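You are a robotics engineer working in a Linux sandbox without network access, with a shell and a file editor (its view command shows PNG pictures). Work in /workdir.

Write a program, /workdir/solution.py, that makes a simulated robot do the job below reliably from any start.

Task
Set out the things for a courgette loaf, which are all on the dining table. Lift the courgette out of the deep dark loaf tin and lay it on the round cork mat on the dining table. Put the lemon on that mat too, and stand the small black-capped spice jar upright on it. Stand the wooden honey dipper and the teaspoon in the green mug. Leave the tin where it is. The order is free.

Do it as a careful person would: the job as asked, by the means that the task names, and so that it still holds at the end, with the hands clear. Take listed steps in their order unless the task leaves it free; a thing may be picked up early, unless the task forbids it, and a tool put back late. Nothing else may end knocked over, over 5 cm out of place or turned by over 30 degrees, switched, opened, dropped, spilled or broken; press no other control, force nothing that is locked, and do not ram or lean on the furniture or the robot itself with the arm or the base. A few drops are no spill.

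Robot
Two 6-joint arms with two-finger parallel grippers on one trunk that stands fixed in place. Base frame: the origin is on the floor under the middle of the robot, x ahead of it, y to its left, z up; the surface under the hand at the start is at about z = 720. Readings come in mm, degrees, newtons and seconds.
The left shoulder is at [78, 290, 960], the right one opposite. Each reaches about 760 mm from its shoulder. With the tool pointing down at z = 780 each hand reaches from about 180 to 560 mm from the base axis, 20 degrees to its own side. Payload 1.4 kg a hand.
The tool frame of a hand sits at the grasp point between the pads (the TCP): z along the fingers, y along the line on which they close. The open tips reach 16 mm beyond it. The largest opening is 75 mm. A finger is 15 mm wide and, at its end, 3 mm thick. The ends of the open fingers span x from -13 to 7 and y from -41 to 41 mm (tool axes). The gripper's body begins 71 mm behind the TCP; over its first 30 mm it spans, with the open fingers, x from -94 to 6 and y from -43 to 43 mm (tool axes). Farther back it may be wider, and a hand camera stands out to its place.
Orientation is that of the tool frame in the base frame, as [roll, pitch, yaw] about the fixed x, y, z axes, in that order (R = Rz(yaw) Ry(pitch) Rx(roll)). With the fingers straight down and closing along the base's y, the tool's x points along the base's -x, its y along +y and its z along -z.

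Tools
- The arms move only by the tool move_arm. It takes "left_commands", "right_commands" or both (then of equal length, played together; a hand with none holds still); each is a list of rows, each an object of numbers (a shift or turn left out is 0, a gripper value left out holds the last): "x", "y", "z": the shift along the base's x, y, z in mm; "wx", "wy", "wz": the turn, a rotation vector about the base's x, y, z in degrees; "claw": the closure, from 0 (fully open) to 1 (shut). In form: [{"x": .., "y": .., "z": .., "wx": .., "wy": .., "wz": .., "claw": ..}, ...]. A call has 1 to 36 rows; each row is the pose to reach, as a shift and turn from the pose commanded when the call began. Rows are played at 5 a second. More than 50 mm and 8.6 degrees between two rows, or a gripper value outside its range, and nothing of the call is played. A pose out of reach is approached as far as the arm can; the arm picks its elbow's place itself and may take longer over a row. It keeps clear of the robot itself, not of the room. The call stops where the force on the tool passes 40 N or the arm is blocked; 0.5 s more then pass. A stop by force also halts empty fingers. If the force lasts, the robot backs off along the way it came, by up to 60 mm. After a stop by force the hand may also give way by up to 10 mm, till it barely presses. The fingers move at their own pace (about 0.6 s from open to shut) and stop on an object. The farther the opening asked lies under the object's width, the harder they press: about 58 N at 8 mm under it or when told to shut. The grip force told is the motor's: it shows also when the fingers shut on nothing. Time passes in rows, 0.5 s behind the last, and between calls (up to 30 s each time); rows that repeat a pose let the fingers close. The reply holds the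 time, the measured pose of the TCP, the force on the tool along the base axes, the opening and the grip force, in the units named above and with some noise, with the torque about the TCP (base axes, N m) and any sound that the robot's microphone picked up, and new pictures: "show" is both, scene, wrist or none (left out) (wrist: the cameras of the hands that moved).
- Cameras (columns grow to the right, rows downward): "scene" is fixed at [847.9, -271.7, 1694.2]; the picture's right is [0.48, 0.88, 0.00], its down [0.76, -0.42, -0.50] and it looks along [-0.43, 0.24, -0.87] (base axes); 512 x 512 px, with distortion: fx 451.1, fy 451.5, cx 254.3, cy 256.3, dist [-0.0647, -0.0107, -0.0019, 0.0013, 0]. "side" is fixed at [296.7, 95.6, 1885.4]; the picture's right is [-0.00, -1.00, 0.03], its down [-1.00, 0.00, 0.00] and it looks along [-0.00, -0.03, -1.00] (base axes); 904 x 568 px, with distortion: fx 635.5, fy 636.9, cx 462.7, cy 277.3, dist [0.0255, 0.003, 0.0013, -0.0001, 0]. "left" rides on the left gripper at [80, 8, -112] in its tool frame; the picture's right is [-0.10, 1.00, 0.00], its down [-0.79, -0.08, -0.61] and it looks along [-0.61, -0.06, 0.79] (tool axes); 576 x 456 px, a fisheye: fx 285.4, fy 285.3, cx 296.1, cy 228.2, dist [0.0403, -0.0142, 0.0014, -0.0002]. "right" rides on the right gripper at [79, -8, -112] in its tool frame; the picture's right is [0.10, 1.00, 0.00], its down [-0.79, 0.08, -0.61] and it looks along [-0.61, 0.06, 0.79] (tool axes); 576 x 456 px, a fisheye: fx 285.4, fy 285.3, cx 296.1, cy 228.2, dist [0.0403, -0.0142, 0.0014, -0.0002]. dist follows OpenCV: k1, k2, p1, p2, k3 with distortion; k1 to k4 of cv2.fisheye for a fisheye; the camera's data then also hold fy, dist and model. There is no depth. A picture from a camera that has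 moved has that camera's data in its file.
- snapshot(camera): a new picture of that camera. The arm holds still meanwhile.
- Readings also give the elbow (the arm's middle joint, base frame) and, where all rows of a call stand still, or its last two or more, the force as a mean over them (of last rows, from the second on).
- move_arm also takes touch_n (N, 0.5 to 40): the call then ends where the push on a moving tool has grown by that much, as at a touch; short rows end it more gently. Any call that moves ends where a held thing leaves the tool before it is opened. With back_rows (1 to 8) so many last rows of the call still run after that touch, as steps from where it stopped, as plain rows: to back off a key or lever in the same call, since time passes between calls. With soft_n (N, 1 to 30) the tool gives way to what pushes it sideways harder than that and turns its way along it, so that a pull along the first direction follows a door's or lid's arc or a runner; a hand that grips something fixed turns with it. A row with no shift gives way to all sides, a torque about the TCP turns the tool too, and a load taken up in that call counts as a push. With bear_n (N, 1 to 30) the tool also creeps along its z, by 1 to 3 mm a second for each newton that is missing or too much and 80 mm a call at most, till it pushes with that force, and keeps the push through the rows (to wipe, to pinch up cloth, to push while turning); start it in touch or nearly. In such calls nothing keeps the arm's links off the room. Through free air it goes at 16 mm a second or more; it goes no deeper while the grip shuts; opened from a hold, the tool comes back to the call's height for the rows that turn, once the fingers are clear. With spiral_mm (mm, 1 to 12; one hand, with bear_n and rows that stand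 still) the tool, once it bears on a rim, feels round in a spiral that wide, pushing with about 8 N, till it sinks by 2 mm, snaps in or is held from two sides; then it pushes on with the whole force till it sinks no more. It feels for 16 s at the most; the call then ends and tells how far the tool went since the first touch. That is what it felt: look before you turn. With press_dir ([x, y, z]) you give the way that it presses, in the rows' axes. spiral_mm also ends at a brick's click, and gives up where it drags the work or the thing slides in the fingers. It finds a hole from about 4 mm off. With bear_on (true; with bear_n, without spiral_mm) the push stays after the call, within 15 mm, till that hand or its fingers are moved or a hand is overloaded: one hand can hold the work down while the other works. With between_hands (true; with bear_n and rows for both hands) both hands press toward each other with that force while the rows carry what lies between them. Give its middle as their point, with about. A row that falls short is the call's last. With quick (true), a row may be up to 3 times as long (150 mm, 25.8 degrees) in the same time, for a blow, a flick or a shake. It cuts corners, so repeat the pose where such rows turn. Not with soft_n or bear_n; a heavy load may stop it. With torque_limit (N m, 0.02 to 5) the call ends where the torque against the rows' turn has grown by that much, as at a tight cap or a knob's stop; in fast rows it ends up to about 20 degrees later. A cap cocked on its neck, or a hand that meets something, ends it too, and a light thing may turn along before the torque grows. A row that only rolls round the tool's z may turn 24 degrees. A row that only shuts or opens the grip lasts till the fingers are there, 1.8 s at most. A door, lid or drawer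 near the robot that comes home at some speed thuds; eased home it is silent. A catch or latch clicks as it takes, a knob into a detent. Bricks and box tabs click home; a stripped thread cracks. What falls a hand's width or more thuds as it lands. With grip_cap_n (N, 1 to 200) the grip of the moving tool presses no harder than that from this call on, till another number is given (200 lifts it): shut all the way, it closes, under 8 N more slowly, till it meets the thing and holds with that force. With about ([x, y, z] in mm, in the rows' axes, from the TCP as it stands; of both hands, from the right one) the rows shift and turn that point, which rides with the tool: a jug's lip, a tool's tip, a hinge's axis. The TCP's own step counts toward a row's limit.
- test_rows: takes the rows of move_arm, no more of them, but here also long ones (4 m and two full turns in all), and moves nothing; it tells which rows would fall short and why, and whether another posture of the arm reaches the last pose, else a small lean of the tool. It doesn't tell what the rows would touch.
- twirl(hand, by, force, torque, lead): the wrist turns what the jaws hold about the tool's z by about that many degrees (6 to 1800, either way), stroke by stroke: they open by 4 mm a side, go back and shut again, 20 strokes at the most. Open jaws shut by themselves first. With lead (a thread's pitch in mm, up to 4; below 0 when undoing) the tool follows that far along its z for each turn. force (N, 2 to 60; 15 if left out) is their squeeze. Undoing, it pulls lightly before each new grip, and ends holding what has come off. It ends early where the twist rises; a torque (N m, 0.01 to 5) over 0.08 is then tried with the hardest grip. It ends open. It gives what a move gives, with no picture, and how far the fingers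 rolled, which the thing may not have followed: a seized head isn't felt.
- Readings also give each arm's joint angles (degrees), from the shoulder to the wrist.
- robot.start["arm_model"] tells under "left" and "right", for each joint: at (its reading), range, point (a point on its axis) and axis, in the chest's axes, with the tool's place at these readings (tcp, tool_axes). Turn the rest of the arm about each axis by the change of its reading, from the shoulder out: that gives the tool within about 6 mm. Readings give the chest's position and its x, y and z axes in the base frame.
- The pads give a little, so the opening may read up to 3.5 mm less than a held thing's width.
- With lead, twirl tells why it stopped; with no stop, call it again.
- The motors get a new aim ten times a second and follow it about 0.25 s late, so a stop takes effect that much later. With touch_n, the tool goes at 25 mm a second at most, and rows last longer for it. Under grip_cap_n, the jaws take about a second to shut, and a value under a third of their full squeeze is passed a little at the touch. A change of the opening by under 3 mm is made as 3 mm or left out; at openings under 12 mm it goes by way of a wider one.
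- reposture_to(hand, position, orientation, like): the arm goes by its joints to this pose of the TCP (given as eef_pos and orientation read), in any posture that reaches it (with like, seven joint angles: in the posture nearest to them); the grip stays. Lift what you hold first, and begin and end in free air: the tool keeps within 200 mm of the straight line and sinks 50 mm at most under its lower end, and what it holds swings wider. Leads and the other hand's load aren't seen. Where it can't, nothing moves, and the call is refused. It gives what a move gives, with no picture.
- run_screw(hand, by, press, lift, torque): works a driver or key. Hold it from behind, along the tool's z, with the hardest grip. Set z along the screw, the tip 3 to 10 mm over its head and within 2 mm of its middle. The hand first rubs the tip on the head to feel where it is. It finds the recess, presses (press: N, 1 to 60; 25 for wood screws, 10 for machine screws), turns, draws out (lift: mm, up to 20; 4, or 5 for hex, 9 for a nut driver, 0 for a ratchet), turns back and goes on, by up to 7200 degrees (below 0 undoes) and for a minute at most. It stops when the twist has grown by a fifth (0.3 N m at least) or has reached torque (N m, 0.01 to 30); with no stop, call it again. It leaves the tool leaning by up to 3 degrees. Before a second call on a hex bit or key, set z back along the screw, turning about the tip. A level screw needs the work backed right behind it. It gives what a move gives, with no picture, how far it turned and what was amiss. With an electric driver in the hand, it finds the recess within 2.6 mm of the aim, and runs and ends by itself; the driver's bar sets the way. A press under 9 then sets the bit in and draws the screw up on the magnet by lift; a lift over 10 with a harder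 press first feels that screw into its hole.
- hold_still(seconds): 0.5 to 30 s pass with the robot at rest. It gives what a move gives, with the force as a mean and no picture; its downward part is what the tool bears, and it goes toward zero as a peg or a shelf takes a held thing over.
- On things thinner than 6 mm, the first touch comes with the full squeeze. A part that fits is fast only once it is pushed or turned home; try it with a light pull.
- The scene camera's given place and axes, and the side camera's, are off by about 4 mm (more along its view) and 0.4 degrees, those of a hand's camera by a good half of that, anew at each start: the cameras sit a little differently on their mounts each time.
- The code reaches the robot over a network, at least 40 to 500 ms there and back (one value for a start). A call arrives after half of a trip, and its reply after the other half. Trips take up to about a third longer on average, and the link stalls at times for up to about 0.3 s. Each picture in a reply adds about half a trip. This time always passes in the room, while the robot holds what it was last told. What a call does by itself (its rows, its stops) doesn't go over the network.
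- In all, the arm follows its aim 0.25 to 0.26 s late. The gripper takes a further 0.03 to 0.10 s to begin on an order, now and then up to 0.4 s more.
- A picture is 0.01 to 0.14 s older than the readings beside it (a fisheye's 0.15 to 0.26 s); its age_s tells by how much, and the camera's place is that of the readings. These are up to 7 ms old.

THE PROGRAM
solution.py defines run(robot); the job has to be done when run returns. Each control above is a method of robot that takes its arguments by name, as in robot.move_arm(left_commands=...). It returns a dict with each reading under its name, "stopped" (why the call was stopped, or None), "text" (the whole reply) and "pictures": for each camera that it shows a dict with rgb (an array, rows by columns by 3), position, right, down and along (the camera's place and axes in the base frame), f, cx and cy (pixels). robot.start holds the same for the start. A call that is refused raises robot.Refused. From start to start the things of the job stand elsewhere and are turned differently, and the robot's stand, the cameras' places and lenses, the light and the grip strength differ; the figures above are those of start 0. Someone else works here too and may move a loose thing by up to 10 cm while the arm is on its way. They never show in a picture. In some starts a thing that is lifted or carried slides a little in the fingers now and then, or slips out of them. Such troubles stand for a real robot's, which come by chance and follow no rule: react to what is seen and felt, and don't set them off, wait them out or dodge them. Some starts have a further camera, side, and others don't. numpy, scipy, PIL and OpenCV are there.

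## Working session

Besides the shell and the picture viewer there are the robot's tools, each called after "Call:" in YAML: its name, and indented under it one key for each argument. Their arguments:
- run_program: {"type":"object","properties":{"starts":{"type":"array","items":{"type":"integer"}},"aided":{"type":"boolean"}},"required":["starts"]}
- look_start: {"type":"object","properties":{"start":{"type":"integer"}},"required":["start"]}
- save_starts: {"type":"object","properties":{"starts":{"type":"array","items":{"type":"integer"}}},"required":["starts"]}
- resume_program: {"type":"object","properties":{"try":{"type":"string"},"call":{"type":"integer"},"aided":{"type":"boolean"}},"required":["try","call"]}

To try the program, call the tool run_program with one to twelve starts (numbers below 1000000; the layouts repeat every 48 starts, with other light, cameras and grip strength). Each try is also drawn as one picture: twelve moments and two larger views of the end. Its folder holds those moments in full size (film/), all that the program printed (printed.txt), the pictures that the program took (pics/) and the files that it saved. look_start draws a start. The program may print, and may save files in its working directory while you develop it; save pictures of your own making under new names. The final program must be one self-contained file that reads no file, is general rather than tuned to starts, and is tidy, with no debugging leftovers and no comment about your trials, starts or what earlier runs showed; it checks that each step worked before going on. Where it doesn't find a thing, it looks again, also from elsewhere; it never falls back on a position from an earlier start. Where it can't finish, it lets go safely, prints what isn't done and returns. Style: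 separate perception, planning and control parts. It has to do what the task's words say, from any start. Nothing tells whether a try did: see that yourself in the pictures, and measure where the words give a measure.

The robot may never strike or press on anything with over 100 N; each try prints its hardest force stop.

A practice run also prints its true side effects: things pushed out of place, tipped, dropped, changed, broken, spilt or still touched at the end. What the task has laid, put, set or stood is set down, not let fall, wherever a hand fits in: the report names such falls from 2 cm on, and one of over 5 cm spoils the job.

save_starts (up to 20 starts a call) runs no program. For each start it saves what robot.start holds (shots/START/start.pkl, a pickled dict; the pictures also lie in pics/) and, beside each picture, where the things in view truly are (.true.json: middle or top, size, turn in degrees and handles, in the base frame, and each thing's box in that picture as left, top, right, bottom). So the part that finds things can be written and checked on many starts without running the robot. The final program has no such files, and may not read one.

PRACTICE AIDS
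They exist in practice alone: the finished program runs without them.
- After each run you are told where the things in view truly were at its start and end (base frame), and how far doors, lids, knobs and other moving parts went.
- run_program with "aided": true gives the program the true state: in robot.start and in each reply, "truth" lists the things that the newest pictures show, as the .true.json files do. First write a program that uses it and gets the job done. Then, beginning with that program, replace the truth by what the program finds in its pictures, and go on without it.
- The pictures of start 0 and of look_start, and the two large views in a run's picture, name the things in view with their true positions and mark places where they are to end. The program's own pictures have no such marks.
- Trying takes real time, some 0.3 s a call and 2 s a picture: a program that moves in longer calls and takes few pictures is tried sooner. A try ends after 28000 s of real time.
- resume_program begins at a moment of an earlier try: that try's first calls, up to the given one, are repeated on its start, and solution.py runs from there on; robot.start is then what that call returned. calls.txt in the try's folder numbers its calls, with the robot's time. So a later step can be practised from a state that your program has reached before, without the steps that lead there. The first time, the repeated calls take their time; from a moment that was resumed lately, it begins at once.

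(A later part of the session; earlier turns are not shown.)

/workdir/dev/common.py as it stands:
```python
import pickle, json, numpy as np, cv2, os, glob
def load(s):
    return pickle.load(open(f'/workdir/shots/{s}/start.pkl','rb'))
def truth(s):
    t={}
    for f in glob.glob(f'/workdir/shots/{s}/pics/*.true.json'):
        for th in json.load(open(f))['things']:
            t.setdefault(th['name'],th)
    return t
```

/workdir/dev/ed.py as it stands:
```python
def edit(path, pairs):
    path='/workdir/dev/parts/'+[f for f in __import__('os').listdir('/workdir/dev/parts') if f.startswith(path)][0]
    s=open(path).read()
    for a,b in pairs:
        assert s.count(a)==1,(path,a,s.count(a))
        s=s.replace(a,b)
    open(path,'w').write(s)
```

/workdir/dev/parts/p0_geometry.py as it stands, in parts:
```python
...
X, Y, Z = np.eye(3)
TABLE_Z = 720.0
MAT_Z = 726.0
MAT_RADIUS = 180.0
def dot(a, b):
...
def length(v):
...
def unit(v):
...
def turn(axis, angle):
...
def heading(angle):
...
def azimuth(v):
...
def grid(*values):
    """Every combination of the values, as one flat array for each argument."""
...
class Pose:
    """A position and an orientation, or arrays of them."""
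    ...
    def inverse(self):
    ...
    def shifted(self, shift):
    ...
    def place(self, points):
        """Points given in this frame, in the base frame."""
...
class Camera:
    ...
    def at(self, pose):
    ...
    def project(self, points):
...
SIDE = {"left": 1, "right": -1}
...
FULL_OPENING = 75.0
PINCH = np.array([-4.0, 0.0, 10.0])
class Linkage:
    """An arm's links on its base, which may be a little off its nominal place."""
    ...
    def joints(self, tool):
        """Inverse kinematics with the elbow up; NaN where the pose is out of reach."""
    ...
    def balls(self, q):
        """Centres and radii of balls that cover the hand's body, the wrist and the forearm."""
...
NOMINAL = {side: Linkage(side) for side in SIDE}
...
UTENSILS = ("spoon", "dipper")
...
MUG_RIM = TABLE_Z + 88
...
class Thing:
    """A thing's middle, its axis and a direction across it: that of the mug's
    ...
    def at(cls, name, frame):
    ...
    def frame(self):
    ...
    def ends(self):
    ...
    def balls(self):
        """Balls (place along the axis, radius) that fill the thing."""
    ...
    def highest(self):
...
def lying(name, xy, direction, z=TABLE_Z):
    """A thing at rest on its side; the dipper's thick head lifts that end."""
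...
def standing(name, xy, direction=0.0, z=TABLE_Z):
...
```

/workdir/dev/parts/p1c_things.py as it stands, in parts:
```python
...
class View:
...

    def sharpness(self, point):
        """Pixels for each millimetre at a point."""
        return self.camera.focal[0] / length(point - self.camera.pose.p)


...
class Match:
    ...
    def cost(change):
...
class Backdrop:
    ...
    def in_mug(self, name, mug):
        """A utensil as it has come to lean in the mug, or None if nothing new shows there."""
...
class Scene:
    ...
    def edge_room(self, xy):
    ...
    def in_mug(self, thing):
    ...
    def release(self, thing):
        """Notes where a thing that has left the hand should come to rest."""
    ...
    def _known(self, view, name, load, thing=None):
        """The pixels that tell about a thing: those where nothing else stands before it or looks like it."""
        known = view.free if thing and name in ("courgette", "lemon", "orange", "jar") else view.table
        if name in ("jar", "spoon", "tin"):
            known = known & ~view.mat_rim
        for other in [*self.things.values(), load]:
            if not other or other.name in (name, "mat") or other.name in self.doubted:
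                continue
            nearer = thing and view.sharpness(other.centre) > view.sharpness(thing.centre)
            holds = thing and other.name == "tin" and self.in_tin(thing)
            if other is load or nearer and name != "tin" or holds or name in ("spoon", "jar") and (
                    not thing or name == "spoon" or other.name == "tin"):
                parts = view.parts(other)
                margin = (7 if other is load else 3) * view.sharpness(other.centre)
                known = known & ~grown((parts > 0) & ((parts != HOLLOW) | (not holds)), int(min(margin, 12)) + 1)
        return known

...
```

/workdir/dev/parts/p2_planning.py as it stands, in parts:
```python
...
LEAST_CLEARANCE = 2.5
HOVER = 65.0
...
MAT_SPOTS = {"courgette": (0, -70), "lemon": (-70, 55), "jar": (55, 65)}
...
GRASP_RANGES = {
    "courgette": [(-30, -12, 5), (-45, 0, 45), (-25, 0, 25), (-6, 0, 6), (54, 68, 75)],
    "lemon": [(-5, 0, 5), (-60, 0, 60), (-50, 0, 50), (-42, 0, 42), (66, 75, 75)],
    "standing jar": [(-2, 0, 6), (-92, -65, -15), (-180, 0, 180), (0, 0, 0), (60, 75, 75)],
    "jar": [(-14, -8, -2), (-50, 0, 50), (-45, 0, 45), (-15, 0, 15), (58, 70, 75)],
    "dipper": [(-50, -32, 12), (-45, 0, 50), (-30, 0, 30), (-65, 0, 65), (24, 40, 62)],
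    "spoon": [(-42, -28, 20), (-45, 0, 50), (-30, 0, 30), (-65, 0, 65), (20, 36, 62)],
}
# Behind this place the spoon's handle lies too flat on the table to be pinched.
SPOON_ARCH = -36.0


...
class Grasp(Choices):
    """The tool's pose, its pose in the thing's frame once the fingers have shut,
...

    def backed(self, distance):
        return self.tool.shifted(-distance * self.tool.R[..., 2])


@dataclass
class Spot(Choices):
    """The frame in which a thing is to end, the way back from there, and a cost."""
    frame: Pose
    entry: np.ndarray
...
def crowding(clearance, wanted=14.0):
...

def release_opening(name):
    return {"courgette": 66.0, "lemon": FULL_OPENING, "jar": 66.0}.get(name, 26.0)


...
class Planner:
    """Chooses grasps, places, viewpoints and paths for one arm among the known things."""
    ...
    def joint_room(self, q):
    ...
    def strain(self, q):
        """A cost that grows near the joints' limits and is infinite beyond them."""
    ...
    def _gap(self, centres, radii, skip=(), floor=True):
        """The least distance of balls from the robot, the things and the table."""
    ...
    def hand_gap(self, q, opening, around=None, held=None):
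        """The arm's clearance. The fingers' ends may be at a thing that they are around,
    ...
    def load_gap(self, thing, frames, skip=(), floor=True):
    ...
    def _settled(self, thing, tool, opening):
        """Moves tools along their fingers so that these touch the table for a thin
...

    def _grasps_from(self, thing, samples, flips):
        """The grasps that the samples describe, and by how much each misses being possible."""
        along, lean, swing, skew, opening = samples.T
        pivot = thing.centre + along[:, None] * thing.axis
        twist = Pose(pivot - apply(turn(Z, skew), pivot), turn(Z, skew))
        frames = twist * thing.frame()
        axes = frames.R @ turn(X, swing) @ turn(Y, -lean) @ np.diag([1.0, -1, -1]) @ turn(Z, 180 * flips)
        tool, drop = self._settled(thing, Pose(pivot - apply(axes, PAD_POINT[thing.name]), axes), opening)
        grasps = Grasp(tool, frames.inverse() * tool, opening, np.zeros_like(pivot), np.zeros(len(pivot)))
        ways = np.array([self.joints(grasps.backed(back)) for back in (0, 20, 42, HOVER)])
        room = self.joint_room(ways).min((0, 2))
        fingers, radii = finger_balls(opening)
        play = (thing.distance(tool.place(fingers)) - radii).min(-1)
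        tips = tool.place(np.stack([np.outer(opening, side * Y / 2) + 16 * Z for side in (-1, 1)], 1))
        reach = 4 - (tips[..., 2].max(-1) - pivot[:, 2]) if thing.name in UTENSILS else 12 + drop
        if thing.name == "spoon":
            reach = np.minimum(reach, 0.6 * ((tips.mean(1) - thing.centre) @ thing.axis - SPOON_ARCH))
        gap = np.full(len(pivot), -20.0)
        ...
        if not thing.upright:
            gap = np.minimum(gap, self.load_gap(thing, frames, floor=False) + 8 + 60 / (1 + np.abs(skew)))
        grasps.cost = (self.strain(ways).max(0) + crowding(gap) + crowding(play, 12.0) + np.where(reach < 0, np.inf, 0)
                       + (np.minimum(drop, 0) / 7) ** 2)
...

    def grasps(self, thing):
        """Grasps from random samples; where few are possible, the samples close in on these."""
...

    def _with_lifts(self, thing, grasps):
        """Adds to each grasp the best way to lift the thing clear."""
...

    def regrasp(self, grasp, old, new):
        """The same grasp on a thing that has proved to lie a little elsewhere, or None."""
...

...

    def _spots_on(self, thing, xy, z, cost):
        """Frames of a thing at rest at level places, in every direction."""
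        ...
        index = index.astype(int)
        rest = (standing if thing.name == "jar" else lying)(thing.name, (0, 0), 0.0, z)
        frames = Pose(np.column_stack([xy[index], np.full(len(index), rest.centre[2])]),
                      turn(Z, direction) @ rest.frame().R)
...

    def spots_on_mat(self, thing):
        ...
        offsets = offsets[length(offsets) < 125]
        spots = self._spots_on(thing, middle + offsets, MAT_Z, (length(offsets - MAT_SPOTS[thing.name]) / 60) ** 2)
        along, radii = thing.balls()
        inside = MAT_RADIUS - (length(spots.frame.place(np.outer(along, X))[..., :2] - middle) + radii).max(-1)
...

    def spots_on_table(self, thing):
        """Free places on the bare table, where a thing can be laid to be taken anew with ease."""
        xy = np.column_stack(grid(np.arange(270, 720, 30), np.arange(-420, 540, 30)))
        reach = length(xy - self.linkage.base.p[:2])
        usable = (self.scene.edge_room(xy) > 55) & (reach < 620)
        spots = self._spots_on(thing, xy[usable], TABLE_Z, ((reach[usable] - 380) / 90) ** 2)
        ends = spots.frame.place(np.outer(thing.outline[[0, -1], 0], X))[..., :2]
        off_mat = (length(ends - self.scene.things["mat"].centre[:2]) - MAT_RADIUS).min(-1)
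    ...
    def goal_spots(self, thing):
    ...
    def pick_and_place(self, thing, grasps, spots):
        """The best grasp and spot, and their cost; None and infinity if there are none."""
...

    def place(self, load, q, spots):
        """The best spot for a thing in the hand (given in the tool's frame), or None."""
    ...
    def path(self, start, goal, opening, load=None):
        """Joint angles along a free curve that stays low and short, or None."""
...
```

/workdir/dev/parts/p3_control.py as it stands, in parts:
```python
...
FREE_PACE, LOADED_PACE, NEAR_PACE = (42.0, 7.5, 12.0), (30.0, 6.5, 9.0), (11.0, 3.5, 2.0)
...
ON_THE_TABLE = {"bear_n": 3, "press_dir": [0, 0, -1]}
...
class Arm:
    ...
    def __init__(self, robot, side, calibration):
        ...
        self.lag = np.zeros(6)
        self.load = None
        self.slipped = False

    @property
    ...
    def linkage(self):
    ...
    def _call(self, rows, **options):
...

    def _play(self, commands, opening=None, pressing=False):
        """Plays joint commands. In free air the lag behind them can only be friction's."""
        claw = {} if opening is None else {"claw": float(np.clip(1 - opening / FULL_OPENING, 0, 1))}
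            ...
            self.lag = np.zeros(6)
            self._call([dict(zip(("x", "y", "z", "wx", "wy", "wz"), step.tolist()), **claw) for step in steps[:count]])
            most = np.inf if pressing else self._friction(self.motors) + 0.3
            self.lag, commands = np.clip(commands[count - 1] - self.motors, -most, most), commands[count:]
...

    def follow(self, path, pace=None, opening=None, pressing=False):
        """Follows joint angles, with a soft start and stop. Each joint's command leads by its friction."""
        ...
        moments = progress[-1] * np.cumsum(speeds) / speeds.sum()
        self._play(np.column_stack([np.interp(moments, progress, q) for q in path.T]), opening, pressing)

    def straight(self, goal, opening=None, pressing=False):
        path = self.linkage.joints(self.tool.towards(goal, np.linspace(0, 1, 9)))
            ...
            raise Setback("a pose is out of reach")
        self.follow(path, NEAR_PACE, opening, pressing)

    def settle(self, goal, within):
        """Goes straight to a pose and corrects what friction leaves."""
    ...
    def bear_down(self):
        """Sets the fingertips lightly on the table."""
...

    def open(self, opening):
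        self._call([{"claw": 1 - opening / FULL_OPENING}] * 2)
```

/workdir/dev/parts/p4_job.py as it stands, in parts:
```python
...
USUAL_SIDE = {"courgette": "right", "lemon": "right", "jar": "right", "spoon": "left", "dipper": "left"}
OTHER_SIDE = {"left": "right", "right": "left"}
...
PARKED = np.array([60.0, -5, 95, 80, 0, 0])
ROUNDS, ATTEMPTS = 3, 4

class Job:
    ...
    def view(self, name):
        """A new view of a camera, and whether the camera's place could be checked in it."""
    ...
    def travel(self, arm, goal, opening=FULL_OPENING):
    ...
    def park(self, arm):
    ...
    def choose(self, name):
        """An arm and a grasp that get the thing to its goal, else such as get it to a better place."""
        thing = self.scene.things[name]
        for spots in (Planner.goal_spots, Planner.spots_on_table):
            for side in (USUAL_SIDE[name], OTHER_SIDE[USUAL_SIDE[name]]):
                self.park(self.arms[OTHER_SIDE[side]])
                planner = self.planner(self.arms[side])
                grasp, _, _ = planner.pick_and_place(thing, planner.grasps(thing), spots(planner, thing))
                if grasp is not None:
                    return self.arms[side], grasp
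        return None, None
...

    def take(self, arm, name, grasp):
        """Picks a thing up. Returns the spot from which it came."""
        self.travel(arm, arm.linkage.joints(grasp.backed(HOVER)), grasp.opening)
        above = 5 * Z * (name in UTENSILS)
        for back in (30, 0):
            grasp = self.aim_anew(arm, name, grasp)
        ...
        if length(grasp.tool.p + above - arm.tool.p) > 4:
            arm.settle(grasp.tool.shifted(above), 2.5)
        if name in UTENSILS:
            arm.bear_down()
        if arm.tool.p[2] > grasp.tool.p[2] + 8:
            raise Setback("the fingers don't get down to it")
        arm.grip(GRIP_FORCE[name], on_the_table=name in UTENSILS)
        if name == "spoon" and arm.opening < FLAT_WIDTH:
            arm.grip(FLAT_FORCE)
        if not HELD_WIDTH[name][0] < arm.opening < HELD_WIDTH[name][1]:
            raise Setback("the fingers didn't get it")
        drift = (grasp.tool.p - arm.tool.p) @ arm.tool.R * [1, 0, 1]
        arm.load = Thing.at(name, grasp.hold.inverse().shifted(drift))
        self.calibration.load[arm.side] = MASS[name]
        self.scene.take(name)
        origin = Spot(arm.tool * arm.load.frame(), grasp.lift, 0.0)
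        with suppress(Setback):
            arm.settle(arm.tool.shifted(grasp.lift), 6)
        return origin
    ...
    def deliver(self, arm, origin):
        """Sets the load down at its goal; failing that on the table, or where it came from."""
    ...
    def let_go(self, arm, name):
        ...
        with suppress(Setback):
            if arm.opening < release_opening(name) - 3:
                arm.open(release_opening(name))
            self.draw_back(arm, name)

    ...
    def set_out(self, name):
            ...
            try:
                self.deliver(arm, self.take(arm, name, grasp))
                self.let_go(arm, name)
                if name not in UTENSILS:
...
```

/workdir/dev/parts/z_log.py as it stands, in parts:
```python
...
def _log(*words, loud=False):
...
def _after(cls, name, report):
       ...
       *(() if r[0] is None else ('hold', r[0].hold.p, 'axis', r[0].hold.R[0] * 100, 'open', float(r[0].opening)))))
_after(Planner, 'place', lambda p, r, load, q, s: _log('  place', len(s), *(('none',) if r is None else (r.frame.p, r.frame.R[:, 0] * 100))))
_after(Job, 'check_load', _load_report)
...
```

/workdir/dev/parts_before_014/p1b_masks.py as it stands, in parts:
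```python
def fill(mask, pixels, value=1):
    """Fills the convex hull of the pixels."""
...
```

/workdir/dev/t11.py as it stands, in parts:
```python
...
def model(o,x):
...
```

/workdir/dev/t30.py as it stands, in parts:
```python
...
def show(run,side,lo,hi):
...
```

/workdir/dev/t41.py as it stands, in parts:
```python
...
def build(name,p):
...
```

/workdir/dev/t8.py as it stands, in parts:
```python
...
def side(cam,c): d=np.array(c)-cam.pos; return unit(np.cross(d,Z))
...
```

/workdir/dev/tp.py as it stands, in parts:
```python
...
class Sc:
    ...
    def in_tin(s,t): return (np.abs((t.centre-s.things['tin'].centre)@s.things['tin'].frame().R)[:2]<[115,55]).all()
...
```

```bash
cd /workdir/dev; cp -r parts parts_before_016; cat > e1.py <<'E'
from ed import edit
edit('p2',[
('''    def backed(self, distance):
        return self.tool.shifted(-distance * self.tool.R[..., 2])
''','''    def backed(self, distance):
        return self.tool.shifted(-distance * self.tool.R[..., 2])

    def hover(self, thing):
        """The pose from which the hand comes down, with its fingertips higher than the thing."""
        tool = self.backed(HOVER)
        return tool.shifted(np.maximum(thing.highest() + 28 - tool.p[..., 2:], 0) * Z)
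'''),
('''        ways = np.array([self.joints(grasps.backed(back)) for back in (0, 20, 42, HOVER)])
        room''','''        ways = self._ways_in(thing, grasps)
        room'''),
('''    def _grasps_from(self''','''    def _ways_in(self, thing, grasps):
        return np.array([self.joints(tool) for tool in (*map(grasps.backed, (0, 20, 42)), grasps.hover(thing))])

    def _grasps_from(self'''),
('''    def regrasp(self''','''    def drag(self, thing):
        """For a utensil that lies too tight to be pinched: shut fingers on it, and in
        place of the lift a shift that draws it into the open. None if there is none."""
        along, lean, swing, yaw = self.random.uniform([0, -30, -25, 0], [50, 30, 25, 360], (4000, 4)).T
        axes = turn(Z, yaw) @ turn(Y, 180 + lean) @ turn(X, swing)
        shut = np.zeros(len(along))
        tool = self._settled(thing, Pose(thing.centre + np.outer(along, thing.axis) - axes @ PINCH, axes), shut)[0]
        presses = Grasp(tool, thing.frame().inverse() * tool, shut, np.zeros_like(tool.p), shut)
        ways = self._ways_in(thing, presses)
        presses.cost = (self.strain(ways).max(0) + crowding(self.hand_gap(ways, 0.0, thing.name).min(0))
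                        + ((along - 44) / 25) ** 2 + (lean ** 2 + swing ** 2) / 30 ** 2)
        shifts, costs = self._slides(thing)
        first, second = (index.astype(int) for index in grid(np.argsort(presses.cost)[:60], np.argsort(costs)[:20]))
        drags = replace(presses[first], lift=shifts[second])
        ways = np.array([self.joints(drags.tool.shifted(part * drags.lift)) for part in (0.25, 0.5, 0.75, 1)]
                        + [self.joints(drags.hover(thing).shifted(drags.lift))])
        drags.cost += costs[second] + (self.strain(ways) + crowding(self.hand_gap(ways, 0.0, thing.name))).max(0)
        return drags[drags.cost.argmin()] if np.isfinite(drags.cost.min()) else None

    def _slides(self, thing):
        """Shifts by which a utensil may be drawn over the table, and their costs."""
        direction, distance = grid(np.arange(0, 360, 10), np.arange(50, 301, 50))
        shifts = distance[:, None] * heading(direction)
        frames = trailed(thing, np.linspace(0.2, 1, 5)[:, None, None] * shifts)
        xy = frames.p[..., :2]
        free = ((self.load_gap(thing, frames, floor=False) > -4) & (self.scene.edge_room(xy) > 40)
                & (length(xy - self.scene.things["mat"].centre[:2]) > MAT_RADIUS + 50)).all(0)
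        above_handle = frames[-1].place(-30 * X[None]) + 65 * Z
        room = self._gap(above_handle, np.array([25.0]), (thing.name,), floor=False)
        backwards = np.maximum(-heading(direction) @ thing.axis, 0)
        return shifts, np.where(free, 3 * crowding(room, 50.0) + distance / 150 + 4 * backwards ** 2, np.inf)

    def regrasp(self'''),
('''def release_opening''','''def trailed(thing, shifts):
    """The frames of a utensil that is drawn along by its head."""
    head, tail = thing.head + shifts, thing.ends()[0]
    axes = turn(Z, azimuth(head - tail) - azimuth(thing.axis)) @ thing.frame().R
    return Pose(head - axes[..., 0] * length(thing.head - thing.centre), axes)


def release_opening'''),
('''    def _spots_on(self, thing, xy, z, cost):''','''    def _spots_on(self, thing, rest, xy, z, cost):'''),
('''        rest = (standing if thing.name == "jar" else lying)(thing.name, (0, 0), 0.0, z)
''','''        rest = rest(thing.name, (0, 0), 0.0, z)
'''),
('''        spots = self._spots_on(thing, middle + offsets, MAT_Z, (length(offsets - MAT_SPOTS[thing.name]) / 60) ** 2)
''','''        spots = self._spots_on(thing, standing if thing.name == "jar" else lying, middle + offsets, MAT_Z,
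                               (length(offsets - MAT_SPOTS[thing.name]) / 60) ** 2)
'''),
('''        """Free places on the bare table, where a thing can be laid to be taken anew with ease."""
''','''        """Free places on the bare table, where a thing can be put to be taken anew with ease.
        A jar that has fallen over is easy to stand up once its cap points to the arm."""
'''),
('''        spots = self._spots_on(thing, xy[usable], TABLE_Z, ((reach[usable] - 380) / 90) ** 2)
''','''        rest = standing if thing.name == "jar" and self.scene.things["jar"].upright else lying
        spots = self._spots_on(thing, rest, xy[usable], TABLE_Z, ((reach[usable] - 380) / 90) ** 2)
        if thing.name == "jar":
            spots.cost += 4 + 4 * dot(spots.frame.R[:, :2, 0], unit((spots.frame.p - self.linkage.base.p)[:, :2]))
'''),
])
E
python3 e1.py; grep -n "things.pop\|things\[\"jar\"\]" parts/*.py
```

```text
parts/p1c_things.py:387:        self.backdrop.forget(self.things.pop(name))
parts/p2_planning.py:306:        rest = standing if thing.name == "jar" and self.scene.things["jar"].upright else lying
```

```bash
cd /workdir/dev; cat > e1.py <<'E'
from ed import edit
edit('p2',[
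('''    def _spots_on(self, thing, rest, xy, z, cost):''','''    def _spots_on(self, thing, rests, xy, z, cost):'''),
('''        index, direction = grid(np.arange(len(xy)), np.arange(0, 360, 15))
        index = index.astype(int)
        rest = rest(thing.name, (0, 0), 0.0, z)
        frames = Pose(np.column_stack([xy[index], np.full(len(index), rest.centre[2])]),
                      turn(Z, direction) @ rest.frame().R)
''','''        index, turns = pairs(len(xy), 24 * len(rests))
        models = [rest(thing.name, (0, 0), direction, z).frame() for rest in rests for direction in range(0, 360, 15)]
        frames = Pose(np.array([model.p for model in models]), np.array([model.R for model in models]))[turns]
        frames.p[:, :2] = xy[index]
'''),
('''standing if thing.name == "jar" else lying, middle + offsets''','''[standing if thing.name == "jar" else lying], middle + offsets'''),
('''        rest = standing if thing.name == "jar" and self.scene.things["jar"].upright else lying
        spots = self._spots_on(thing, rest, xy[usable], TABLE_Z, ((reach[usable] - 380) / 90) ** 2)
        if thing.name == "jar":
            spots.cost += 4 + 4 * dot(spots.frame.R[:, :2, 0], unit((spots.frame.p - self.linkage.base.p)[:, :2]))
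''','''        rests = [standing, lying] if thing.name == "jar" else [lying]
        spots = self._spots_on(thing, rests, xy[usable], TABLE_Z, ((reach[usable] - 380) / 90) ** 2)
        if thing.name == "jar":
            cap = spots.frame.R[:, :2, 0]
            spots.cost += 14 * length(cap) + 6 * dot(cap, unit((spots.frame.p - self.linkage.base.p)[:, :2]))
'''),
('''        first, second = (index.astype(int) for index in grid(np.argsort(presses.cost)[:60], np.argsort(costs)[:20]))
        drags = replace(presses[first], lift=shifts[second])
''','''        first, second = pairs(60, 20)
        first, second = np.argsort(presses.cost)[first], np.argsort(costs)[second]
        drags = replace(presses[first], lift=shifts[second])
'''),
('''        first, second = (handle[index.astype(int)] for handle, index in zip(handles, grid(*[range(len(shifts))] * 2)))
        handles = np.stack([first, second], 1)
''','''        handles = np.stack([handle[index] for handle, index in zip(handles, pairs(len(shifts), len(shifts)))], 1)
'''),
])
edit('p0',[('''def circle(''','''def pairs(first, second):
    """Every pair of indices into two arrays of these lengths."""
    return np.divmod(np.arange(first * second), second)


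def circle(''')])
E
python3 e1.py; cat > t70.py <<'E'
# lying jars: chain of plans
from tp import *
rng=np.random.default_rng(1); bad=0
for k in range(int(sys.argv[1])):
    s=rng.integers(48); sc=Sc(truth(s)); m=sc.things['mat'].centre
    sc.things['courgette']=lying('courgette',m[:2]+[0,-70],180.,726); sc.things['lemon']=lying('lemon',m[:2]+[-70,55],90.,726)
    j=sc.things.pop('jar')
    while True:
        jar=lying('jar',j.centre[:2]+rng.uniform(-110,110,2),rng.uniform(0,360)); a,r=jar.balls()
        if min((t.distance(jar.centre+np.outer(a,jar.axis))-r).min() for t in sc.things.values())>1 and not sc.in_tin(jar): break
    sc.things['jar']=jar; line='%2d'%s; t0=time.time()
    for step in range(3):
        jar=sc.things['jar']; line+=' || %s %4.0f'%(jar.centre,azimuth(jar.axis)); g=None
        for spots in (Planner.goal_spots,Planner.spots_on_table):
            for h in ('right','left'):
                P=Planner(NOMINAL[h],np.zeros(6),sc); G=P.grasps(jar); g,sp,c=P.pick_and_place(jar,G,spots(P,jar))
                if g is not None: break
            if g is not None: break
        if g is None: line+=' NONE'; bad+=1; break
        line+=' %s %s %.1f'%(h[0],spots.__name__[-5:],c); sc.things['jar']=Thing.at('jar',sp.frame)
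        if spots is Planner.goal_spots: break
    print(line,'%.0fs'%(time.time()-t0),flush=True)
print(bad)
E
python3 t70.py 30
```

```text
22 || [728. -15. 742.]  -18 NONE 1s
24 || [518. 131. 742.]  -62 r spots 7.0 1s
12 || [654.  22. 742.]  -76 r spots 20.3 1s
19 || [553.  13. 742.]   48 r table 17.7 || [ 270. -120.  742.]  135 r table 9.8 || [ 300. -120.  742.] -150 r table 9.4 7s
18 || [596.  71. 742.] -165 r spots 12.2 1s
19 || [495.  29. 742.]  165 r spots 8.0 1s
17 || [565.  75. 742.] -147 r spots 5.8 0s
 2 || [540.  30. 742.] -177 r spots 6.0 1s
32 || [622. -77. 742.]  -65 r table 20.7 || [ 270. -180.  742.]  180 r table 10.7 || [ 300. -180.  742.] -150 r table 9.6 7s
24 || [599. 211. 742.]   69 l spots 10.8 2s
26 || [586. 161. 742.]  170 l spots 2.9 1s
38 || [601.  45. 742.]  101 l spots 15.9 2s
22 || [660. 130. 742.]  -13 l table 32.2 || [450. 360. 742.]  -90 NONE 6s
10 || [505. -41. 742.]    9 r table 15.4 || [ 300. -150.  742.]  -75 r spots 2.3 3s
23 || [587. 154. 742.]  -41 l table 15.6 || [420. 360. 742.]  -90 l table 8.8 || [420. 360. 742.] -165 l table 8.7 8s
32 || [601. -56. 742.]  -83 r spots 4.7 1s
42 || [621. -82. 742.]  -63 r table 18.2 || [ 300. -150.  742.]  180 r table 10.5 || [ 300. -150.  742.] -165 r table 9.9 7s
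10 || [572. -27. 742.]  155 r spots 12.6 1s
42 || [577.  82. 742.]  123 r table 26.8 || [ 300. -180.  742.] -135 r table 9.4 || [ 330. -150.  742.] -135 l spots 8.1 7s
41 || [ 535. -147.  742.]   26 r table 21.8 || [ 390. -270.  742.]   90 r spots 4.0 4s
43 || [601. 124. 742.]   46 r table 20.2 || [270. -30. 742.]  120 l spots 12.0 3s
12 || [619.  42. 742.] -121 r spots 3.5 1s
27 || [559.  63. 742.]  -98 r spots 2.6 1s
21 || [584.  64. 742.]  -75 r spots 7.4 1s
33 || [724. -44. 742.]  -83 NONE 1s
36 || [634. -44. 742.]  -13 r table 20.6 || [330. -90. 742.]  135 r spots 2.5 3s
23 || [546.  13. 742.]  141 l spots 20.7 2s
19 || [537.  98. 742.]  140 r spots 15.9 1s
46 || [617.  86. 742.] -172 r spots 10.2 1s
46 || [547.  20. 742.]  -21 r table 16.7 || [300. -60. 742.] -105 r spots 5.1 3s
3
```

```bash
cd /workdir/dev; cat > t71.py <<'E'
from tp import *
sc=Sc(truth(23)); m=sc.things['mat'].centre
sc.things['courgette']=lying('courgette',m[:2]+[0,-70],180.,726); sc.things['lemon']=lying('lemon',m[:2]+[-70,55],90.,726)
for k in ('spoon','dipper','orange','mug','tin'): sc.things.pop(k)
sc.in_tin=lambda t:False
for xy in ((280,-120),(340,-60),(400,0),(460,20),(540,20),(600,40)):
    line=str(xy)+' reach %.0f bearing %.0f:'%(length(np.array(xy)-[60,-300]),azimuth(np.array(xy)-[60,-300]))
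    for d in range(0,360,30):
        jar=sc.things['jar']=lying('jar',xy,float(d)); P=Planner(NOMINAL['right'],np.zeros(6),sc); g,sp,c=P.pick_and_place(jar,P.grasps(jar),P.goal_spots(jar))
        line+=' %d:%.0f'%(d,c)
    print(line,flush=True)
E
python3 t71.py
```

```text
(280, -120) reach 284 bearing 39: 0:2 30:3 60:2 90:2 120:inf 150:inf 180:inf 210:inf 240:inf 270:3 300:3 330:3
(340, -60) reach 369 bearing 41: 0:inf 30:inf 60:inf 90:3 120:2 150:2 180:inf 210:9 240:4 270:3 300:inf 330:7
(400, 0) reach 453 bearing 41: 0:inf 30:inf 60:inf 90:inf 120:2 150:2 180:2 210:3 240:3 270:6 300:3 330:inf
(460, 20) reach 512 bearing 39: 0:inf 30:inf 60:inf 90:inf 120:4 150:2 180:2 210:3 240:3 270:3 300:3 330:inf
(540, 20) reach 577 bearing 34: 0:inf 30:inf 60:inf 90:inf 120:10 150:2 180:2 210:3 240:3 270:3 300:7 330:inf
(600, 40) reach 638 bearing 32: 0:inf 30:inf 60:inf 90:inf 120:19 150:5 180:2 210:2 240:2 270:5 300:16 330:inf
```

```bash
cd /workdir/dev; cat > e1.py <<'E'
from ed import edit
edit('p2',[
('''        rests = [standing, lying] if thing.name == "jar" else [lying]
        spots = self._spots_on(thing, rests, xy[usable], TABLE_Z, ((reach[usable] - 380) / 90) ** 2)
''','''        rests, easy_reach = ([standing, lying], 520) if thing.name == "jar" else ([lying], 380)
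        goal = self.scene.things["mug" if thing.name in UTENSILS else "mat"].centre[:2]
        cost = ((reach - easy_reach) / 90) ** 2 + (length(xy - goal) / 300) ** 2
        spots = self._spots_on(thing, rests, xy[usable], TABLE_Z, cost[usable])
'''),
])
E
python3 e1.py; python3 t70.py 30 | grep -v "^.. || [^|]*spots [0-9.]* .s$"
cat > t72.py <<'E'
# tight layouts under the runs' calibrations
from tp import *
cals=pickle.load(open('cals.pkl','rb')); rng=np.random.default_rng(int(sys.argv[3]) if len(sys.argv)>3 else 0)
def plan(sc,n,cal,first):
    th=sc.things[n]; Ps=[Planner(Linkage(h,cal[h][0]),cal[h][1],sc) for h in (first,'left' if first=='right' else 'right')]; Gs=[None,None]
    for spots in (Planner.goal_spots,Planner.spots_on_table):
        for k,P in enumerate(Ps):
            if Gs[k] is None: Gs[k]=P.grasps(th)
            g,sp,c=P.pick_and_place(th,Gs[k],spots(P,th))
            if g is not None: return P.linkage.side[0]+('' if spots is Planner.goal_spots else 'T')+'%.0f'%g.cost+('sk' if abs(g.tool.R[:,1]@th.axis)>.55 and n!='lemon' else ''),(None if spots is Planner.goal_spots else Thing.at(n,sp.frame))
    if n in UTENSILS:
        for P in Ps:
            d=P.drag(th)
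            if d is not None: return P.linkage.side[0]+'D%.0f@%.0f%s'%(d.cost,d.hold.p[0],d.lift[:2]),Thing.at(n,trailed(th,d.lift))
    return 'NONE',None
if __name__=='__main__':
  for s in eval(sys.argv[1]):
    out={n:[] for n in ('lemon','spoon')}
    for k in rng.choice(len(cals),int(sys.argv[2]),replace=False):
        sc=Sc(truth(s)); m=sc.things['mat'].centre; sc.things['courgette']=lying('courgette',m[:2]+[0,-70],180.,726)
        out['lemon'].append(plan(sc,'lemon',cals[k],'right')[0])
        sc.things['lemon']=lying('lemon',m[:2]+[-70,55],90.,726); sc.things['jar']=standing('jar',m[:2]+[55,65],0.,726)
        words=[]
        for _ in range(3):
            w,th=plan(sc,'spoon',cals[k],'left'); words.append(w)
            if th is None: break
            sc.things['spoon']=th
        out['spoon'].append('>'.join(words))
    print(s,'lemon',*out['lemon'],'| spoon',*out['spoon'],flush=True)
E
(python3 t72.py "[0,6,12,13,17,18,21]" 8 > o1.txt &  python3 t72.py "[26,28,39,41,38,10,1,29]" 8 > o2.txt; wait); cat o1.txt o2.txt
```

```text
22 || [728. -15. 742.]  -18 NONE 1s
19 || [553.  13. 742.]   48 r table 19.3 || [510.  30. 742.]  120 l spots 24.5 3s
32 || [622. -77. 742.]  -65 r table 25.0 || [570. -30. 742.]  -60 r spots 9.1 4s
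22 || [660. 130. 742.]  -13 l table 32.8 || [ 330. -120.  742.] -150 l spots 4.1 4s
10 || [505. -41. 742.]    9 r table 15.3 || [510.   0. 742.]  -75 r spots 3.3 4s
23 || [587. 154. 742.]  -41 l table 17.1 || [510.  90. 742.] -120 r spots 4.7 3s
42 || [621. -82. 742.]  -63 r table 21.6 || [570. -30. 742.]  -60 r spots 9.1 3s
42 || [577.  82. 742.]  123 r table 29.4 || [510.   0. 742.]  135 r spots 10.6 3s
41 || [ 535. -147.  742.]   26 r table 26.4 || [ 390. -270.  742.]   90 r spots 4.0 5s
43 || [601. 124. 742.]   46 r table 20.7 || [ 630. -390.  742.]   60 r table 13.0 || [ 480. -390.  742.]  165 r spots 2.8 3s
33 || [724. -44. 742.]  -83 NONE 1s
36 || [634. -44. 742.]  -13 r table 25.1 || [330. -90. 742.]  135 r spots 2.5 3s
46 || [547.  20. 742.]  -21 r table 20.0 || [ 600. -420.  742.] -105 r spots 5.3 3s
2
0 lemon NONE r16 r16 l17 r16 r16 r16 r16 | spoon NONE NONE NONE NONE NONE NONE NONE NONE
6 lemon r1 r1 r1 r1 r1 r1 r1 r1 | spoon NONE r8 l7 l6 r9 l7 NONE l7
12 lemon r0 r0 r0 r0 r0 r0 r0 r0 | spoon l6sk l7sk l6sk l4 l5 l5 l4 l4
13 lemon r0 r0 r0 r0 r0 r0 r0 r0 | spoon l4 l4 l3 l7 l5 l8 l4 l7
17 lemon r1 r1 r1 r1 r1 r1 r1 r1 | spoon l4 l4 l4 l5 l4 l4 l4 l4
18 lemon r10 r9 r11 r10 r10 r11 r9 r8 | spoon l7 r0 l8 l7 l6 r0 l6 l8
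21 lemon r11 r9 r10 r8 r10 r8 r16 r11 | spoon l4 l5 l3 l2 l3 l5 l3 l5
26 lemon r14 r10 r9 r14 r10 r10 r11 r9 | spoon l11 l11 l11 NONE l11 rD12@16[  -0. -250.]>l3 lD11@45[  -0. -250.]>l2 r9
28 lemon r2 r2 r2 r4 r2 r3 r2 r2 | spoon lT9sk>l0 lT11sk>l3 lT8sk>l4 lT7sk>l2 lT8sk>l2 lT8sk>l3 lT9sk>l2 lT8sk>l1
39 lemon r0 r0 r0 r0 r0 r0 r0 r0 | spoon l6 l6 l7 l6 l5 l7 l7 l4
41 lemon r0 r0 r0 r0 r0 r0 r0 r0 | spoon l6 l5 l4 l6 l4 l6 l7 l6
38 lemon r3 r2 r1 r1 r2 r3 r1 r1 | spoon l9 l5 l4 l6 l4 l3 l7 l3
10 lemon r1 r0 r1 r1 r1 r1 r0 r0 | spoon l5 l6 r4 r4 l7 l7 l5 l6
1 lemon r1 r1 r1 r1 r1 r1 r2 r1 | spoon l5 l5 l6 l4 l3 l3 l6 l4
29 lemon r0 r0 r0 r0 r0 r0 r0 r0 | spoon l2 l4 l4 l5 l5 l3 l5 l6
```

```bash
cd /workdir/dev; cat > e1.py <<'E'
from ed import edit
edit('p2',[
('''        frames = trailed(thing, np.linspace(0.2, 1, 5)[:, None, None] * shifts)
        xy = frames.p[..., :2]
        free = ((self.load_gap(thing, frames, floor=False) > -4) & (self.scene.edge_room(xy) > 40)
                & (length(xy - self.scene.things["mat"].centre[:2]) > MAT_RADIUS + 50)).all(0)
''','''        frames = trailed(thing, np.linspace(0, 1, 6)[:, None, None] * shifts)
        xy = frames.p[..., :2]
        margins = np.array([self.load_gap(thing, frames, floor=False), self.scene.edge_room(xy) - 45,
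                            length(xy - self.scene.things["mat"].centre[:2]) - MAT_RADIUS - 55])
        free = (margins > np.minimum(margins[:, :1], 0) - 4).all((0, 1))
'''),
('''[0, -30, -25, 0], [50, 30, 25, 360], (4000, 4)''','''[0, -40, -35, 0], [50, 40, 35, 360], (8000, 4)'''),
])
E
python3 e1.py; (python3 t72.py "[0]" 16 > o1.txt &  python3 t72.py "[6,26]" 16 > o2.txt; wait); cat o1.txt o2.txt
```

```text
0 lemon r16 r16 l18 r16 l17 r16 NONE r18 l17 r16 r16 l21 l21 r17 r15 r15 | spoon NONE NONE lD12@21[  -0. -300.]>l4 lD11@29[  -0. -300.]>l3 lD12@21[  -0. -300.]>l4 lD12@21[  -0. -300.]>l4 lD11@29[  -0. -300.]>l3 lD14@17[  -0. -300.]>l4 lD13@21[  -0. -300.]>l3 lD12@21[  -0. -300.]>l4 rD12@14[  -0. -250.]>l6 lD14@17[  -0. -300.]>l4 lD16@17[  -0. -250.]>l5 lD11@29[  -0. -300.]>l3 NONE lD13@21[  -0. -300.]>l4
6 lemon r1 r1 r1 r1 r1 r1 r1 r1 r1 r1 r1 r1 r1 r1 r1 r1 | spoon r8 NONE l7 l7 l7 l7 l6 r9 l8 l7 r9 l8 NONE l7 NONE l7
26 lemon r10 r11 r9 r9 r11 r10 r9 r10 r11 r14 r14 r10 r9 r10 r9 r13 | spoon l11 lD13@45[  -0. -250.]>l2 r9 r8 l11 rD12@33[  -0. -250.]>l4 r9 rD12@38[  -0. -250.]>l3 l11 NONE l11 rD12@38[  -0. -250.]>l3 r10 l12 l11 l11
```

```bash
cd /workdir/dev; cat > e1.py <<'E'
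from ed import edit
import re
s=open('parts/p2_planning.py').read()
a=s.index('    def grasps(self, thing):'); b=s.index('    def _with_lifts')
s=s[:a]+'''    def _sampled(self, thing, way, build):
        """The best of random hand poses; where few are possible, the samples close in on these."""
        low, best, high = np.array(GRASP_RANGES[way], float).T
        spread = np.maximum(high - low, 1e-6) * [0.25, 0.3, 0.16, 0.08, 0.25]
        if way in FREE_ANGLE:
            spread[FREE_ANGLE[way]] = 2000
        plain = np.clip(best + self.random.normal(size=(2000, 5)) * spread * [1, 1, 1, 0.3, 1], low, high)
        samples = np.vstack([plain, self.random.uniform(low, high, (3000, 5))])
        flips = self.random.integers(0, 2, len(samples))
        for shrink in (0.1, 0.06, 0.04, 0.03, None):
            grasps, margin = build(thing, samples, flips)
            grasps.cost = grasps.cost + 0.25 * dot((samples - best) / spread, (samples - best) / spread)
            if (margin > 4).sum() > 60 or shrink is None:
                break
            parents = np.argsort(0.2 * np.abs(samples[:, 3]) / spread[3] - np.minimum(margin, 8))[:100].repeat(12)
            jitter = shrink * (high - low) * self.random.normal(size=(len(parents), 5))
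            jitter[::12] = 0
            samples, flips = np.clip(samples[parents] + jitter, low, high), flips[parents]
        order = np.argsort(grasps.cost)[:500]
        return grasps[order[np.isfinite(grasps.cost[order])]]

    def grasps(self, thing):
        way = "standing jar" if thing.upright else thing.name
        return self._with_lifts(thing, self._sampled(thing, way, self._grasps_from))

'''+s[b:]
a=s.index('    def drag(self, thing):'); b=s.index('    def _slides')
s=s[:a]+'''    def _presses_from(self, thing, samples, flips):
        """The like of _grasps_from, for shut fingers that are set on the thing."""
        presses = self._hands_at(thing, samples, flips)[0]
        ways = self._ways_in(thing, presses)
        gap = self.hand_gap(ways, 0.0, thing.name).min(0)
        presses.cost = self.strain(ways).max(0) + crowding(gap)
        return presses, np.minimum(gap - LEAST_CLEARANCE, self.joint_room(ways).min((0, 2)))

    def drag(self, thing):
        """For a utensil that lies too tight to be pinched: shut fingers on it, and in
        place of the lift a shift that draws it into the open. None if there is none."""
        presses = self._sampled(thing, "press", self._presses_from)[:60]
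        shifts, costs = self._slides(thing)
        if not len(presses):
            return None
        first, second = pairs(len(presses), 30)
        second = np.argsort(costs)[second]
        drags = replace(presses[first], lift=shifts[second])
        ways = np.array([self.joints(drags.tool.shifted(part * drags.lift)) for part in (0.1, 0.3, 0.5, 0.75, 1)]
                        + [self.joints(drags.hover(thing).shifted(drags.lift))])
        drags.cost += costs[second] + (self.strain(ways) + crowding(self.hand_gap(ways, 0.0, thing.name) + 2)).max(0)
        return drags[drags.cost.argmin()] if np.isfinite(drags.cost.min()) else None

'''+s[b:]
open('parts/p2_planning.py','w').write(s)
edit('p2',[
('''    def _grasps_from(self, thing, samples, flips):
        """The grasps that the samples describe, and by how much each misses being possible."""
''','''    def _hands_at(self, thing, samples, flips):
        """The hand's poses that the samples describe, the places of the thing between
        the fingers, and how far the tools went on along these."""
'''),
('''        grasps = Grasp(tool, frames.inverse() * tool, opening, np.zeros_like(pivot), np.zeros(len(pivot)))
        ways = self._ways_in(thing, grasps)
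''','''        return Grasp(tool, frames.inverse() * tool, opening, np.zeros_like(pivot), np.zeros(len(pivot))), pivot, drop

    def _grasps_from(self, thing, samples, flips):
        """The grasps that the samples describe, and by how much each is within what is possible."""
        grasps, pivot, drop = self._hands_at(thing, samples, flips)
        tool, opening, skew = grasps.tool, grasps.opening, samples[:, 3]
        ways = self._ways_in(thing, grasps)
'''),
('''self.load_gap(thing, frames, floor=False) + 8 + 60 / (1 + np.abs(skew)))''','''self.load_gap(thing, tool * grasps.hold.inverse(), floor=False)
                             + 8 + 60 / (1 + np.abs(skew)))'''),
('''    "spoon": [(-42, -28, 20), (-45, 0, 50), (-30, 0, 30), (-65, 0, 65), (20, 36, 62)],
}
''','''    "spoon": [(-42, -28, 20), (-45, 0, 50), (-30, 0, 30), (-65, 0, 65), (20, 36, 62)],
    "press": [(0, 44, 50), (-45, 0, 45), (-35, 0, 35), (-90, 0, 90), (0, 0, 0)],
}
FREE_ANGLE = {"standing jar": 2, "press": 3}
'''),
])
E
python3 e1.py; (python3 t72.py "[0]" 16 > o1.txt &  python3 t72.py "[6,26]" 16 > o2.txt; wait); cat o1.txt o2.txt
```

```text
0 lemon r17 r18 l18 r16 l19 r17 NONE r16 r16 r17 r16 r17 r17 r16 r16 r17 | spoon rD9@19[  -0. -250.]>l6 lD17@10[  -0. -200.]>lT2>l2 lD9@30[  -0. -300.]>l3 lD8@23[  -0. -300.]>l3 lD10@11[  -0. -300.]>l4 lD10@25[  -0. -300.]>l5 lD8@25[  -0. -300.]>l4 lD12@12[  -0. -300.]>l4 lD10@13[  -0. -300.]>l3 lD9@13[  -0. -300.]>l4 lD13@10[  -0. -300.]>l4 lD12@13[  -0. -300.]>l4 lD13@11[  -0. -300.]>l4 lD8@27[  -0. -300.]>l2 lD13@16[  -0. -300.]>l4 lD9@13[  -0. -300.]>l4
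6 lemon r1 r1 r1 r1 r1 r1 r1 r1 r1 r1 r1 r1 r1 r1 r1 r1 | spoon r8 NONE l7 l7 l7 l8 l7 r9 l8 l7 r8 l8 NONE l7 NONE l7
26 lemon r10 r11 r10 r9 r11 r9 r9 r10 r11 r13 r14 r10 r9 r10 r9 r13 | spoon l10 l13 r11 r8 l13 lD10@37[  -0. -250.]>l4 r8 lD11@45[  -0. -250.]>l4 l11 lD9@35[  -0. -250.]>l2 l11 lD18@25[ -0. -50.]>lD11@38[  -0. -200.]>l3 r11 l10 l12 l12
```

```bash
cd /workdir/dev; cat > e1.py <<'E'
from ed import edit
edit('p2',[
('''"press": [(0, 44, 50)''','''"press": [(-62, 44, 50)'''),
('''def trailed(thing, shifts):
    """The frames of a utensil that is drawn along by its head."""
    head, tail = thing.head + shifts, thing.ends()[0]
    axes = turn(Z, azimuth(head - tail) - azimuth(thing.axis)) @ thing.frame().R
    return Pose(head - axes[..., 0] * length(thing.head - thing.centre), axes)
''','''def trailed(thing, along, shifts):
    """The frames of a utensil that is drawn by a place along it, while its far end trails."""
    lead = thing.centre + along * thing.axis
    behind = lead - thing.ends()[int(along < 0)]
    axes = turn(Z, azimuth(behind + shifts) - azimuth(behind)) @ thing.frame().R
    return Pose(lead + shifts - along * axes[..., 0], axes)
'''),
('''        presses = self._sampled(thing, "press", self._presses_from)[:60]
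        shifts, costs = self._slides(thing)
        if not len(presses):
            return None
''','''        presses = self._sampled(thing, "press", self._presses_from)
        if not len(presses):
            return None
        along = presses.hold.p[:, 0]
        presses = presses[np.abs(along - along[0]) < 15][:60]
        shifts, costs = self._slides(thing, along[0])
'''),
('''    def _slides(self, thing):
        """Shifts by which a utensil may be drawn over the table, and their costs."""''','''    def _slides(self, thing, along):
        """Shifts by which a utensil may be drawn over the table, and their costs."""'''),
('''trailed(thing, np.linspace''','''trailed(thing, along, np.linspace'''),
('''np.maximum(-heading(direction) @ thing.axis, 0)''','''np.maximum(-np.sign(along) * heading(direction) @ thing.axis, 0)'''),
])
edit('p3',[
('''    def _play(self, commands, opening=None, pressing=False):
''','''    def _play(self, commands, opening=None, pressing=False, **options):
'''),
('''            self._call([dict(zip(("x", "y", "z", "wx", "wy", "wz"), step.tolist()), **claw) for step in steps[:count]])
''','''            self._call([dict(zip(("x", "y", "z", "wx", "wy", "wz"), step.tolist()), **claw) for step in steps[:count]],
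                       **options)
'''),
('''    def follow(self, path, pace=None, opening=None, pressing=False):''','''    def follow(self, path, pace=None, **manner):'''),
('''for q in path.T]), opening, pressing)''','''for q in path.T]), **manner)'''),
('''    def straight(self, goal, opening=None, pressing=False):''','''    def straight(self, goal, **manner):'''),
('''        self.follow(path, NEAR_PACE, opening, pressing)''','''        self.follow(path, NEAR_PACE, **manner)'''),
('''        self.load = None
        self.slipped = False
''','''        self.load = None
        self.gripping = self.slipped = False
'''),
('''        self.slipped = False
        rows''','''        self.gripping, self.slipped = True, False
        rows'''),
('''    def open(self, opening):
''','''    def open(self, opening):
        self.gripping = False
'''),
])
edit('p4',[
('''        """An arm and a grasp that get the thing to its goal, else such as get it to a better place."""
        thing = self.scene.things[name]
        for spots in (Planner.goal_spots, Planner.spots_on_table):
            for side in (USUAL_SIDE[name], OTHER_SIDE[USUAL_SIDE[name]]):
                self.park(self.arms[OTHER_SIDE[side]])
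                planner = self.planner(self.arms[side])
                grasp, _, _ = planner.pick_and_place(thing, planner.grasps(thing), spots(planner, thing))
                if grasp is not None:
''','''        """An arm and a grasp that get the thing to its goal, else such as get it to a better place."""
        thing = self.scene.things[name]
        for plan in (Planner.to_goal, Planner.to_better_place, Planner.drag)[:3 if name in UTENSILS else 2]:
            for side in (USUAL_SIDE[name], OTHER_SIDE[USUAL_SIDE[name]]):
                self.park(self.arms[OTHER_SIDE[side]])
                grasp = plan(self.planner(self.arms[side]), thing)
                if grasp is not None:
'''),
('''    def take(self, arm, name, grasp):
        """Picks a thing up. Returns the spot from which it came."""
        self.travel(arm, arm.linkage.joints(grasp.backed(HOVER)), grasp.opening)
        above = 5 * Z * (name in UTENSILS)
''','''    def reach(self, arm, name, grasp, height):
        """Brings the hand to a height above a grasp, looking on the way. Returns the grasp as adapted."""
        self.travel(arm, arm.linkage.joints(grasp.hover(self.scene.things[name])), grasp.opening)
        above = height * Z
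'''),
('''            arm.settle(grasp.tool.shifted(above), 2.5)
        if name in UTENSILS:
''','''            arm.settle(grasp.tool.shifted(above), 2.5)
        return grasp

    def drag(self, arm, name, grasp):
        """Draws a utensil over the table under the shut fingertips."""
        thing = self.scene.things[name]
        self.reach(arm, name, grasp, 18)
        arm.bear_down()
        self.scene.take(name)
        self.scene.release(Thing.at(name, trailed(thing, grasp.hold.p[0], grasp.lift)))
        arm.straight(arm.tool.shifted(grasp.lift), **ON_THE_TABLE)

    def take(self, arm, name, grasp):
        """Picks a thing up. Returns the spot from which it came."""
        grasp = self.reach(arm, name, grasp, 5 * (name in UTENSILS))
        if name in UTENSILS:
'''),
('''            if arm.opening < release_opening(name) - 3:
                arm.open(release_opening(name))
''','''            if arm.gripping:
                arm.open(max(release_opening(name), arm.opening + 6))
'''),
('''                self.deliver(arm, self.take(arm, name, grasp))
''','''                if grasp.opening:
                    self.deliver(arm, self.take(arm, name, grasp))
                else:
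                    self.drag(arm, name, grasp)
'''),
('''ROUNDS, ATTEMPTS = 3, 4''','''ROUNDS, ATTEMPTS = 3, 5'''),
])
edit('p3',[('''self._call([{"claw": 1 - opening / FULL_OPENING}] * 2)''','''self._call([{"claw": max(1 - opening / FULL_OPENING, 0.0)}] * 2)''')])
edit('p2',[('''    def place(self, load''','''    def to_goal(self, thing):
        return self.pick_and_place(thing, self.grasps(thing), self.goal_spots(thing))[0]

    def to_better_place(self, thing):
        return self.pick_and_place(thing, self.grasps(thing), self.spots_on_table(thing))[0]

    def place(self, load''')])
edit('p1c_th',[('''            known = known & ~view.mat_rim
''','''            known = known & ~view.mat_rim
        if name in self.things and self.in_mug(self.things[name]):
            known = known & ~view.over_mug(self.things["mug"])
'''),
('''    def sharpness(self''','''    def over_mug(self, mug):
        """Where a handle that stands out of the mug may show."""
        mask = np.zeros(self.free.shape, np.uint8)
        fill(mask, self.camera.project(np.vstack([circle(mug.centre, radius, MUG_RIM + up, 16)[0]
                                                  for radius, up in ((36, 0), (68, 40))])))
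        return mask > 0

    def sharpness(self''')])
edit('z_',[("_after(Planner, 'place',","_after(Planner, 'drag', lambda p, d, thing: _log(thing.name, p.linkage.side, 'drag', *(('none',) if d is None else (float(d.cost), d.hold.p, d.hold.R[0] * 100, d.lift))))\n_after(Planner, 'place',")])
E
python3 e1.py; cat ed.py; sed -i 's/trailed(th,d.lift)/trailed(th,d.hold.p[0],d.lift)/' t72.py; (python3 t72.py "[0]" 16 > o1.txt &  python3 t72.py "[6,26]" 16 > o2.txt; wait); cat o1.txt o2.txt
```

```text
def edit(path, pairs):
    path='/workdir/dev/parts/'+[f for f in __import__('os').listdir('/workdir/dev/parts') if f.startswith(path)][0]
    s=open(path).read()
    for a,b in pairs:
        assert s.count(a)==1,(path,a,s.count(a))
        s=s.replace(a,b)
    open(path,'w').write(s)
0 lemon r17 r18 l18 r16 l19 r17 NONE r16 r16 r17 r16 r17 r17 r16 r16 r17 | spoon NONE NONE NONE lD13@11[  -0. -300.]>l4 NONE NONE lD13@12[  -0. -300.]>l5 NONE NONE lD14@10[  -0. -300.]>l6 rD13@20[  -0. -300.]>l5 lD16@9[  -0. -300.]>l7 NONE NONE NONE NONE
6 lemon r1 r1 r1 r1 r1 r1 r1 r1 r1 r1 r1 r1 r1 r1 r1 r1 | spoon r8 NONE l7 l7 l7 l8 l7 r9 l8 l7 r8 l8 NONE l7 NONE l7
26 lemon r10 r11 r10 r9 r11 r9 r9 r10 r11 r13 r14 r10 r9 r10 r9 r13 | spoon l10 l13 r11 r8 l13 lD16@-5[  -0. -250.]>l1 r8 lD16@-63[ 0. 50.]>l2 l11 lD9@45[  -0. -250.]>l2 l11 lD17@40[ -0. -50.]>lD11@37[  -0. -200.]>l3 r11 l10 l12 l12
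```

```bash
cd /workdir/dev; cat > t73.py <<'E'
from t72 import *
s=6
for k,cal in enumerate(cals):
    sc=Sc(truth(s)); m=sc.things['mat'].centre; sc.things['courgette']=lying('courgette',m[:2]+[0,-70],180.,726)
    sc.things['lemon']=lying('lemon',m[:2]+[-70,55],90.,726); sc.things['jar']=standing('jar',m[:2]+[55,65],0.,726); th=sc.things['spoon']
    Ps=[Planner(Linkage(h,cal[h][0]),cal[h][1],sc) for h in SIDE]
    if any(len(P.grasps(th))>3 for P in Ps): continue
    for P in Ps:
        pr=P._sampled(th,'press',P._presses_from)
        print(k,P.linkage.side,len(pr),*((pr.cost[0],pr.hold.p[0],pr.hold.R[0,:,2]*100,np.sort(P._slides(th,pr.hold.p[0,0])[1])[:5]) if len(pr) else ()))
E
python3 t73.py
```

```text
4 left 0
4 right 0
7 left 0
7 right 0
10 left 0
10 right 0
14 left 0
14 right 0
21 left 0
21 right 0
26 left 0
26 right 0
28 left 0
28 right 0
```

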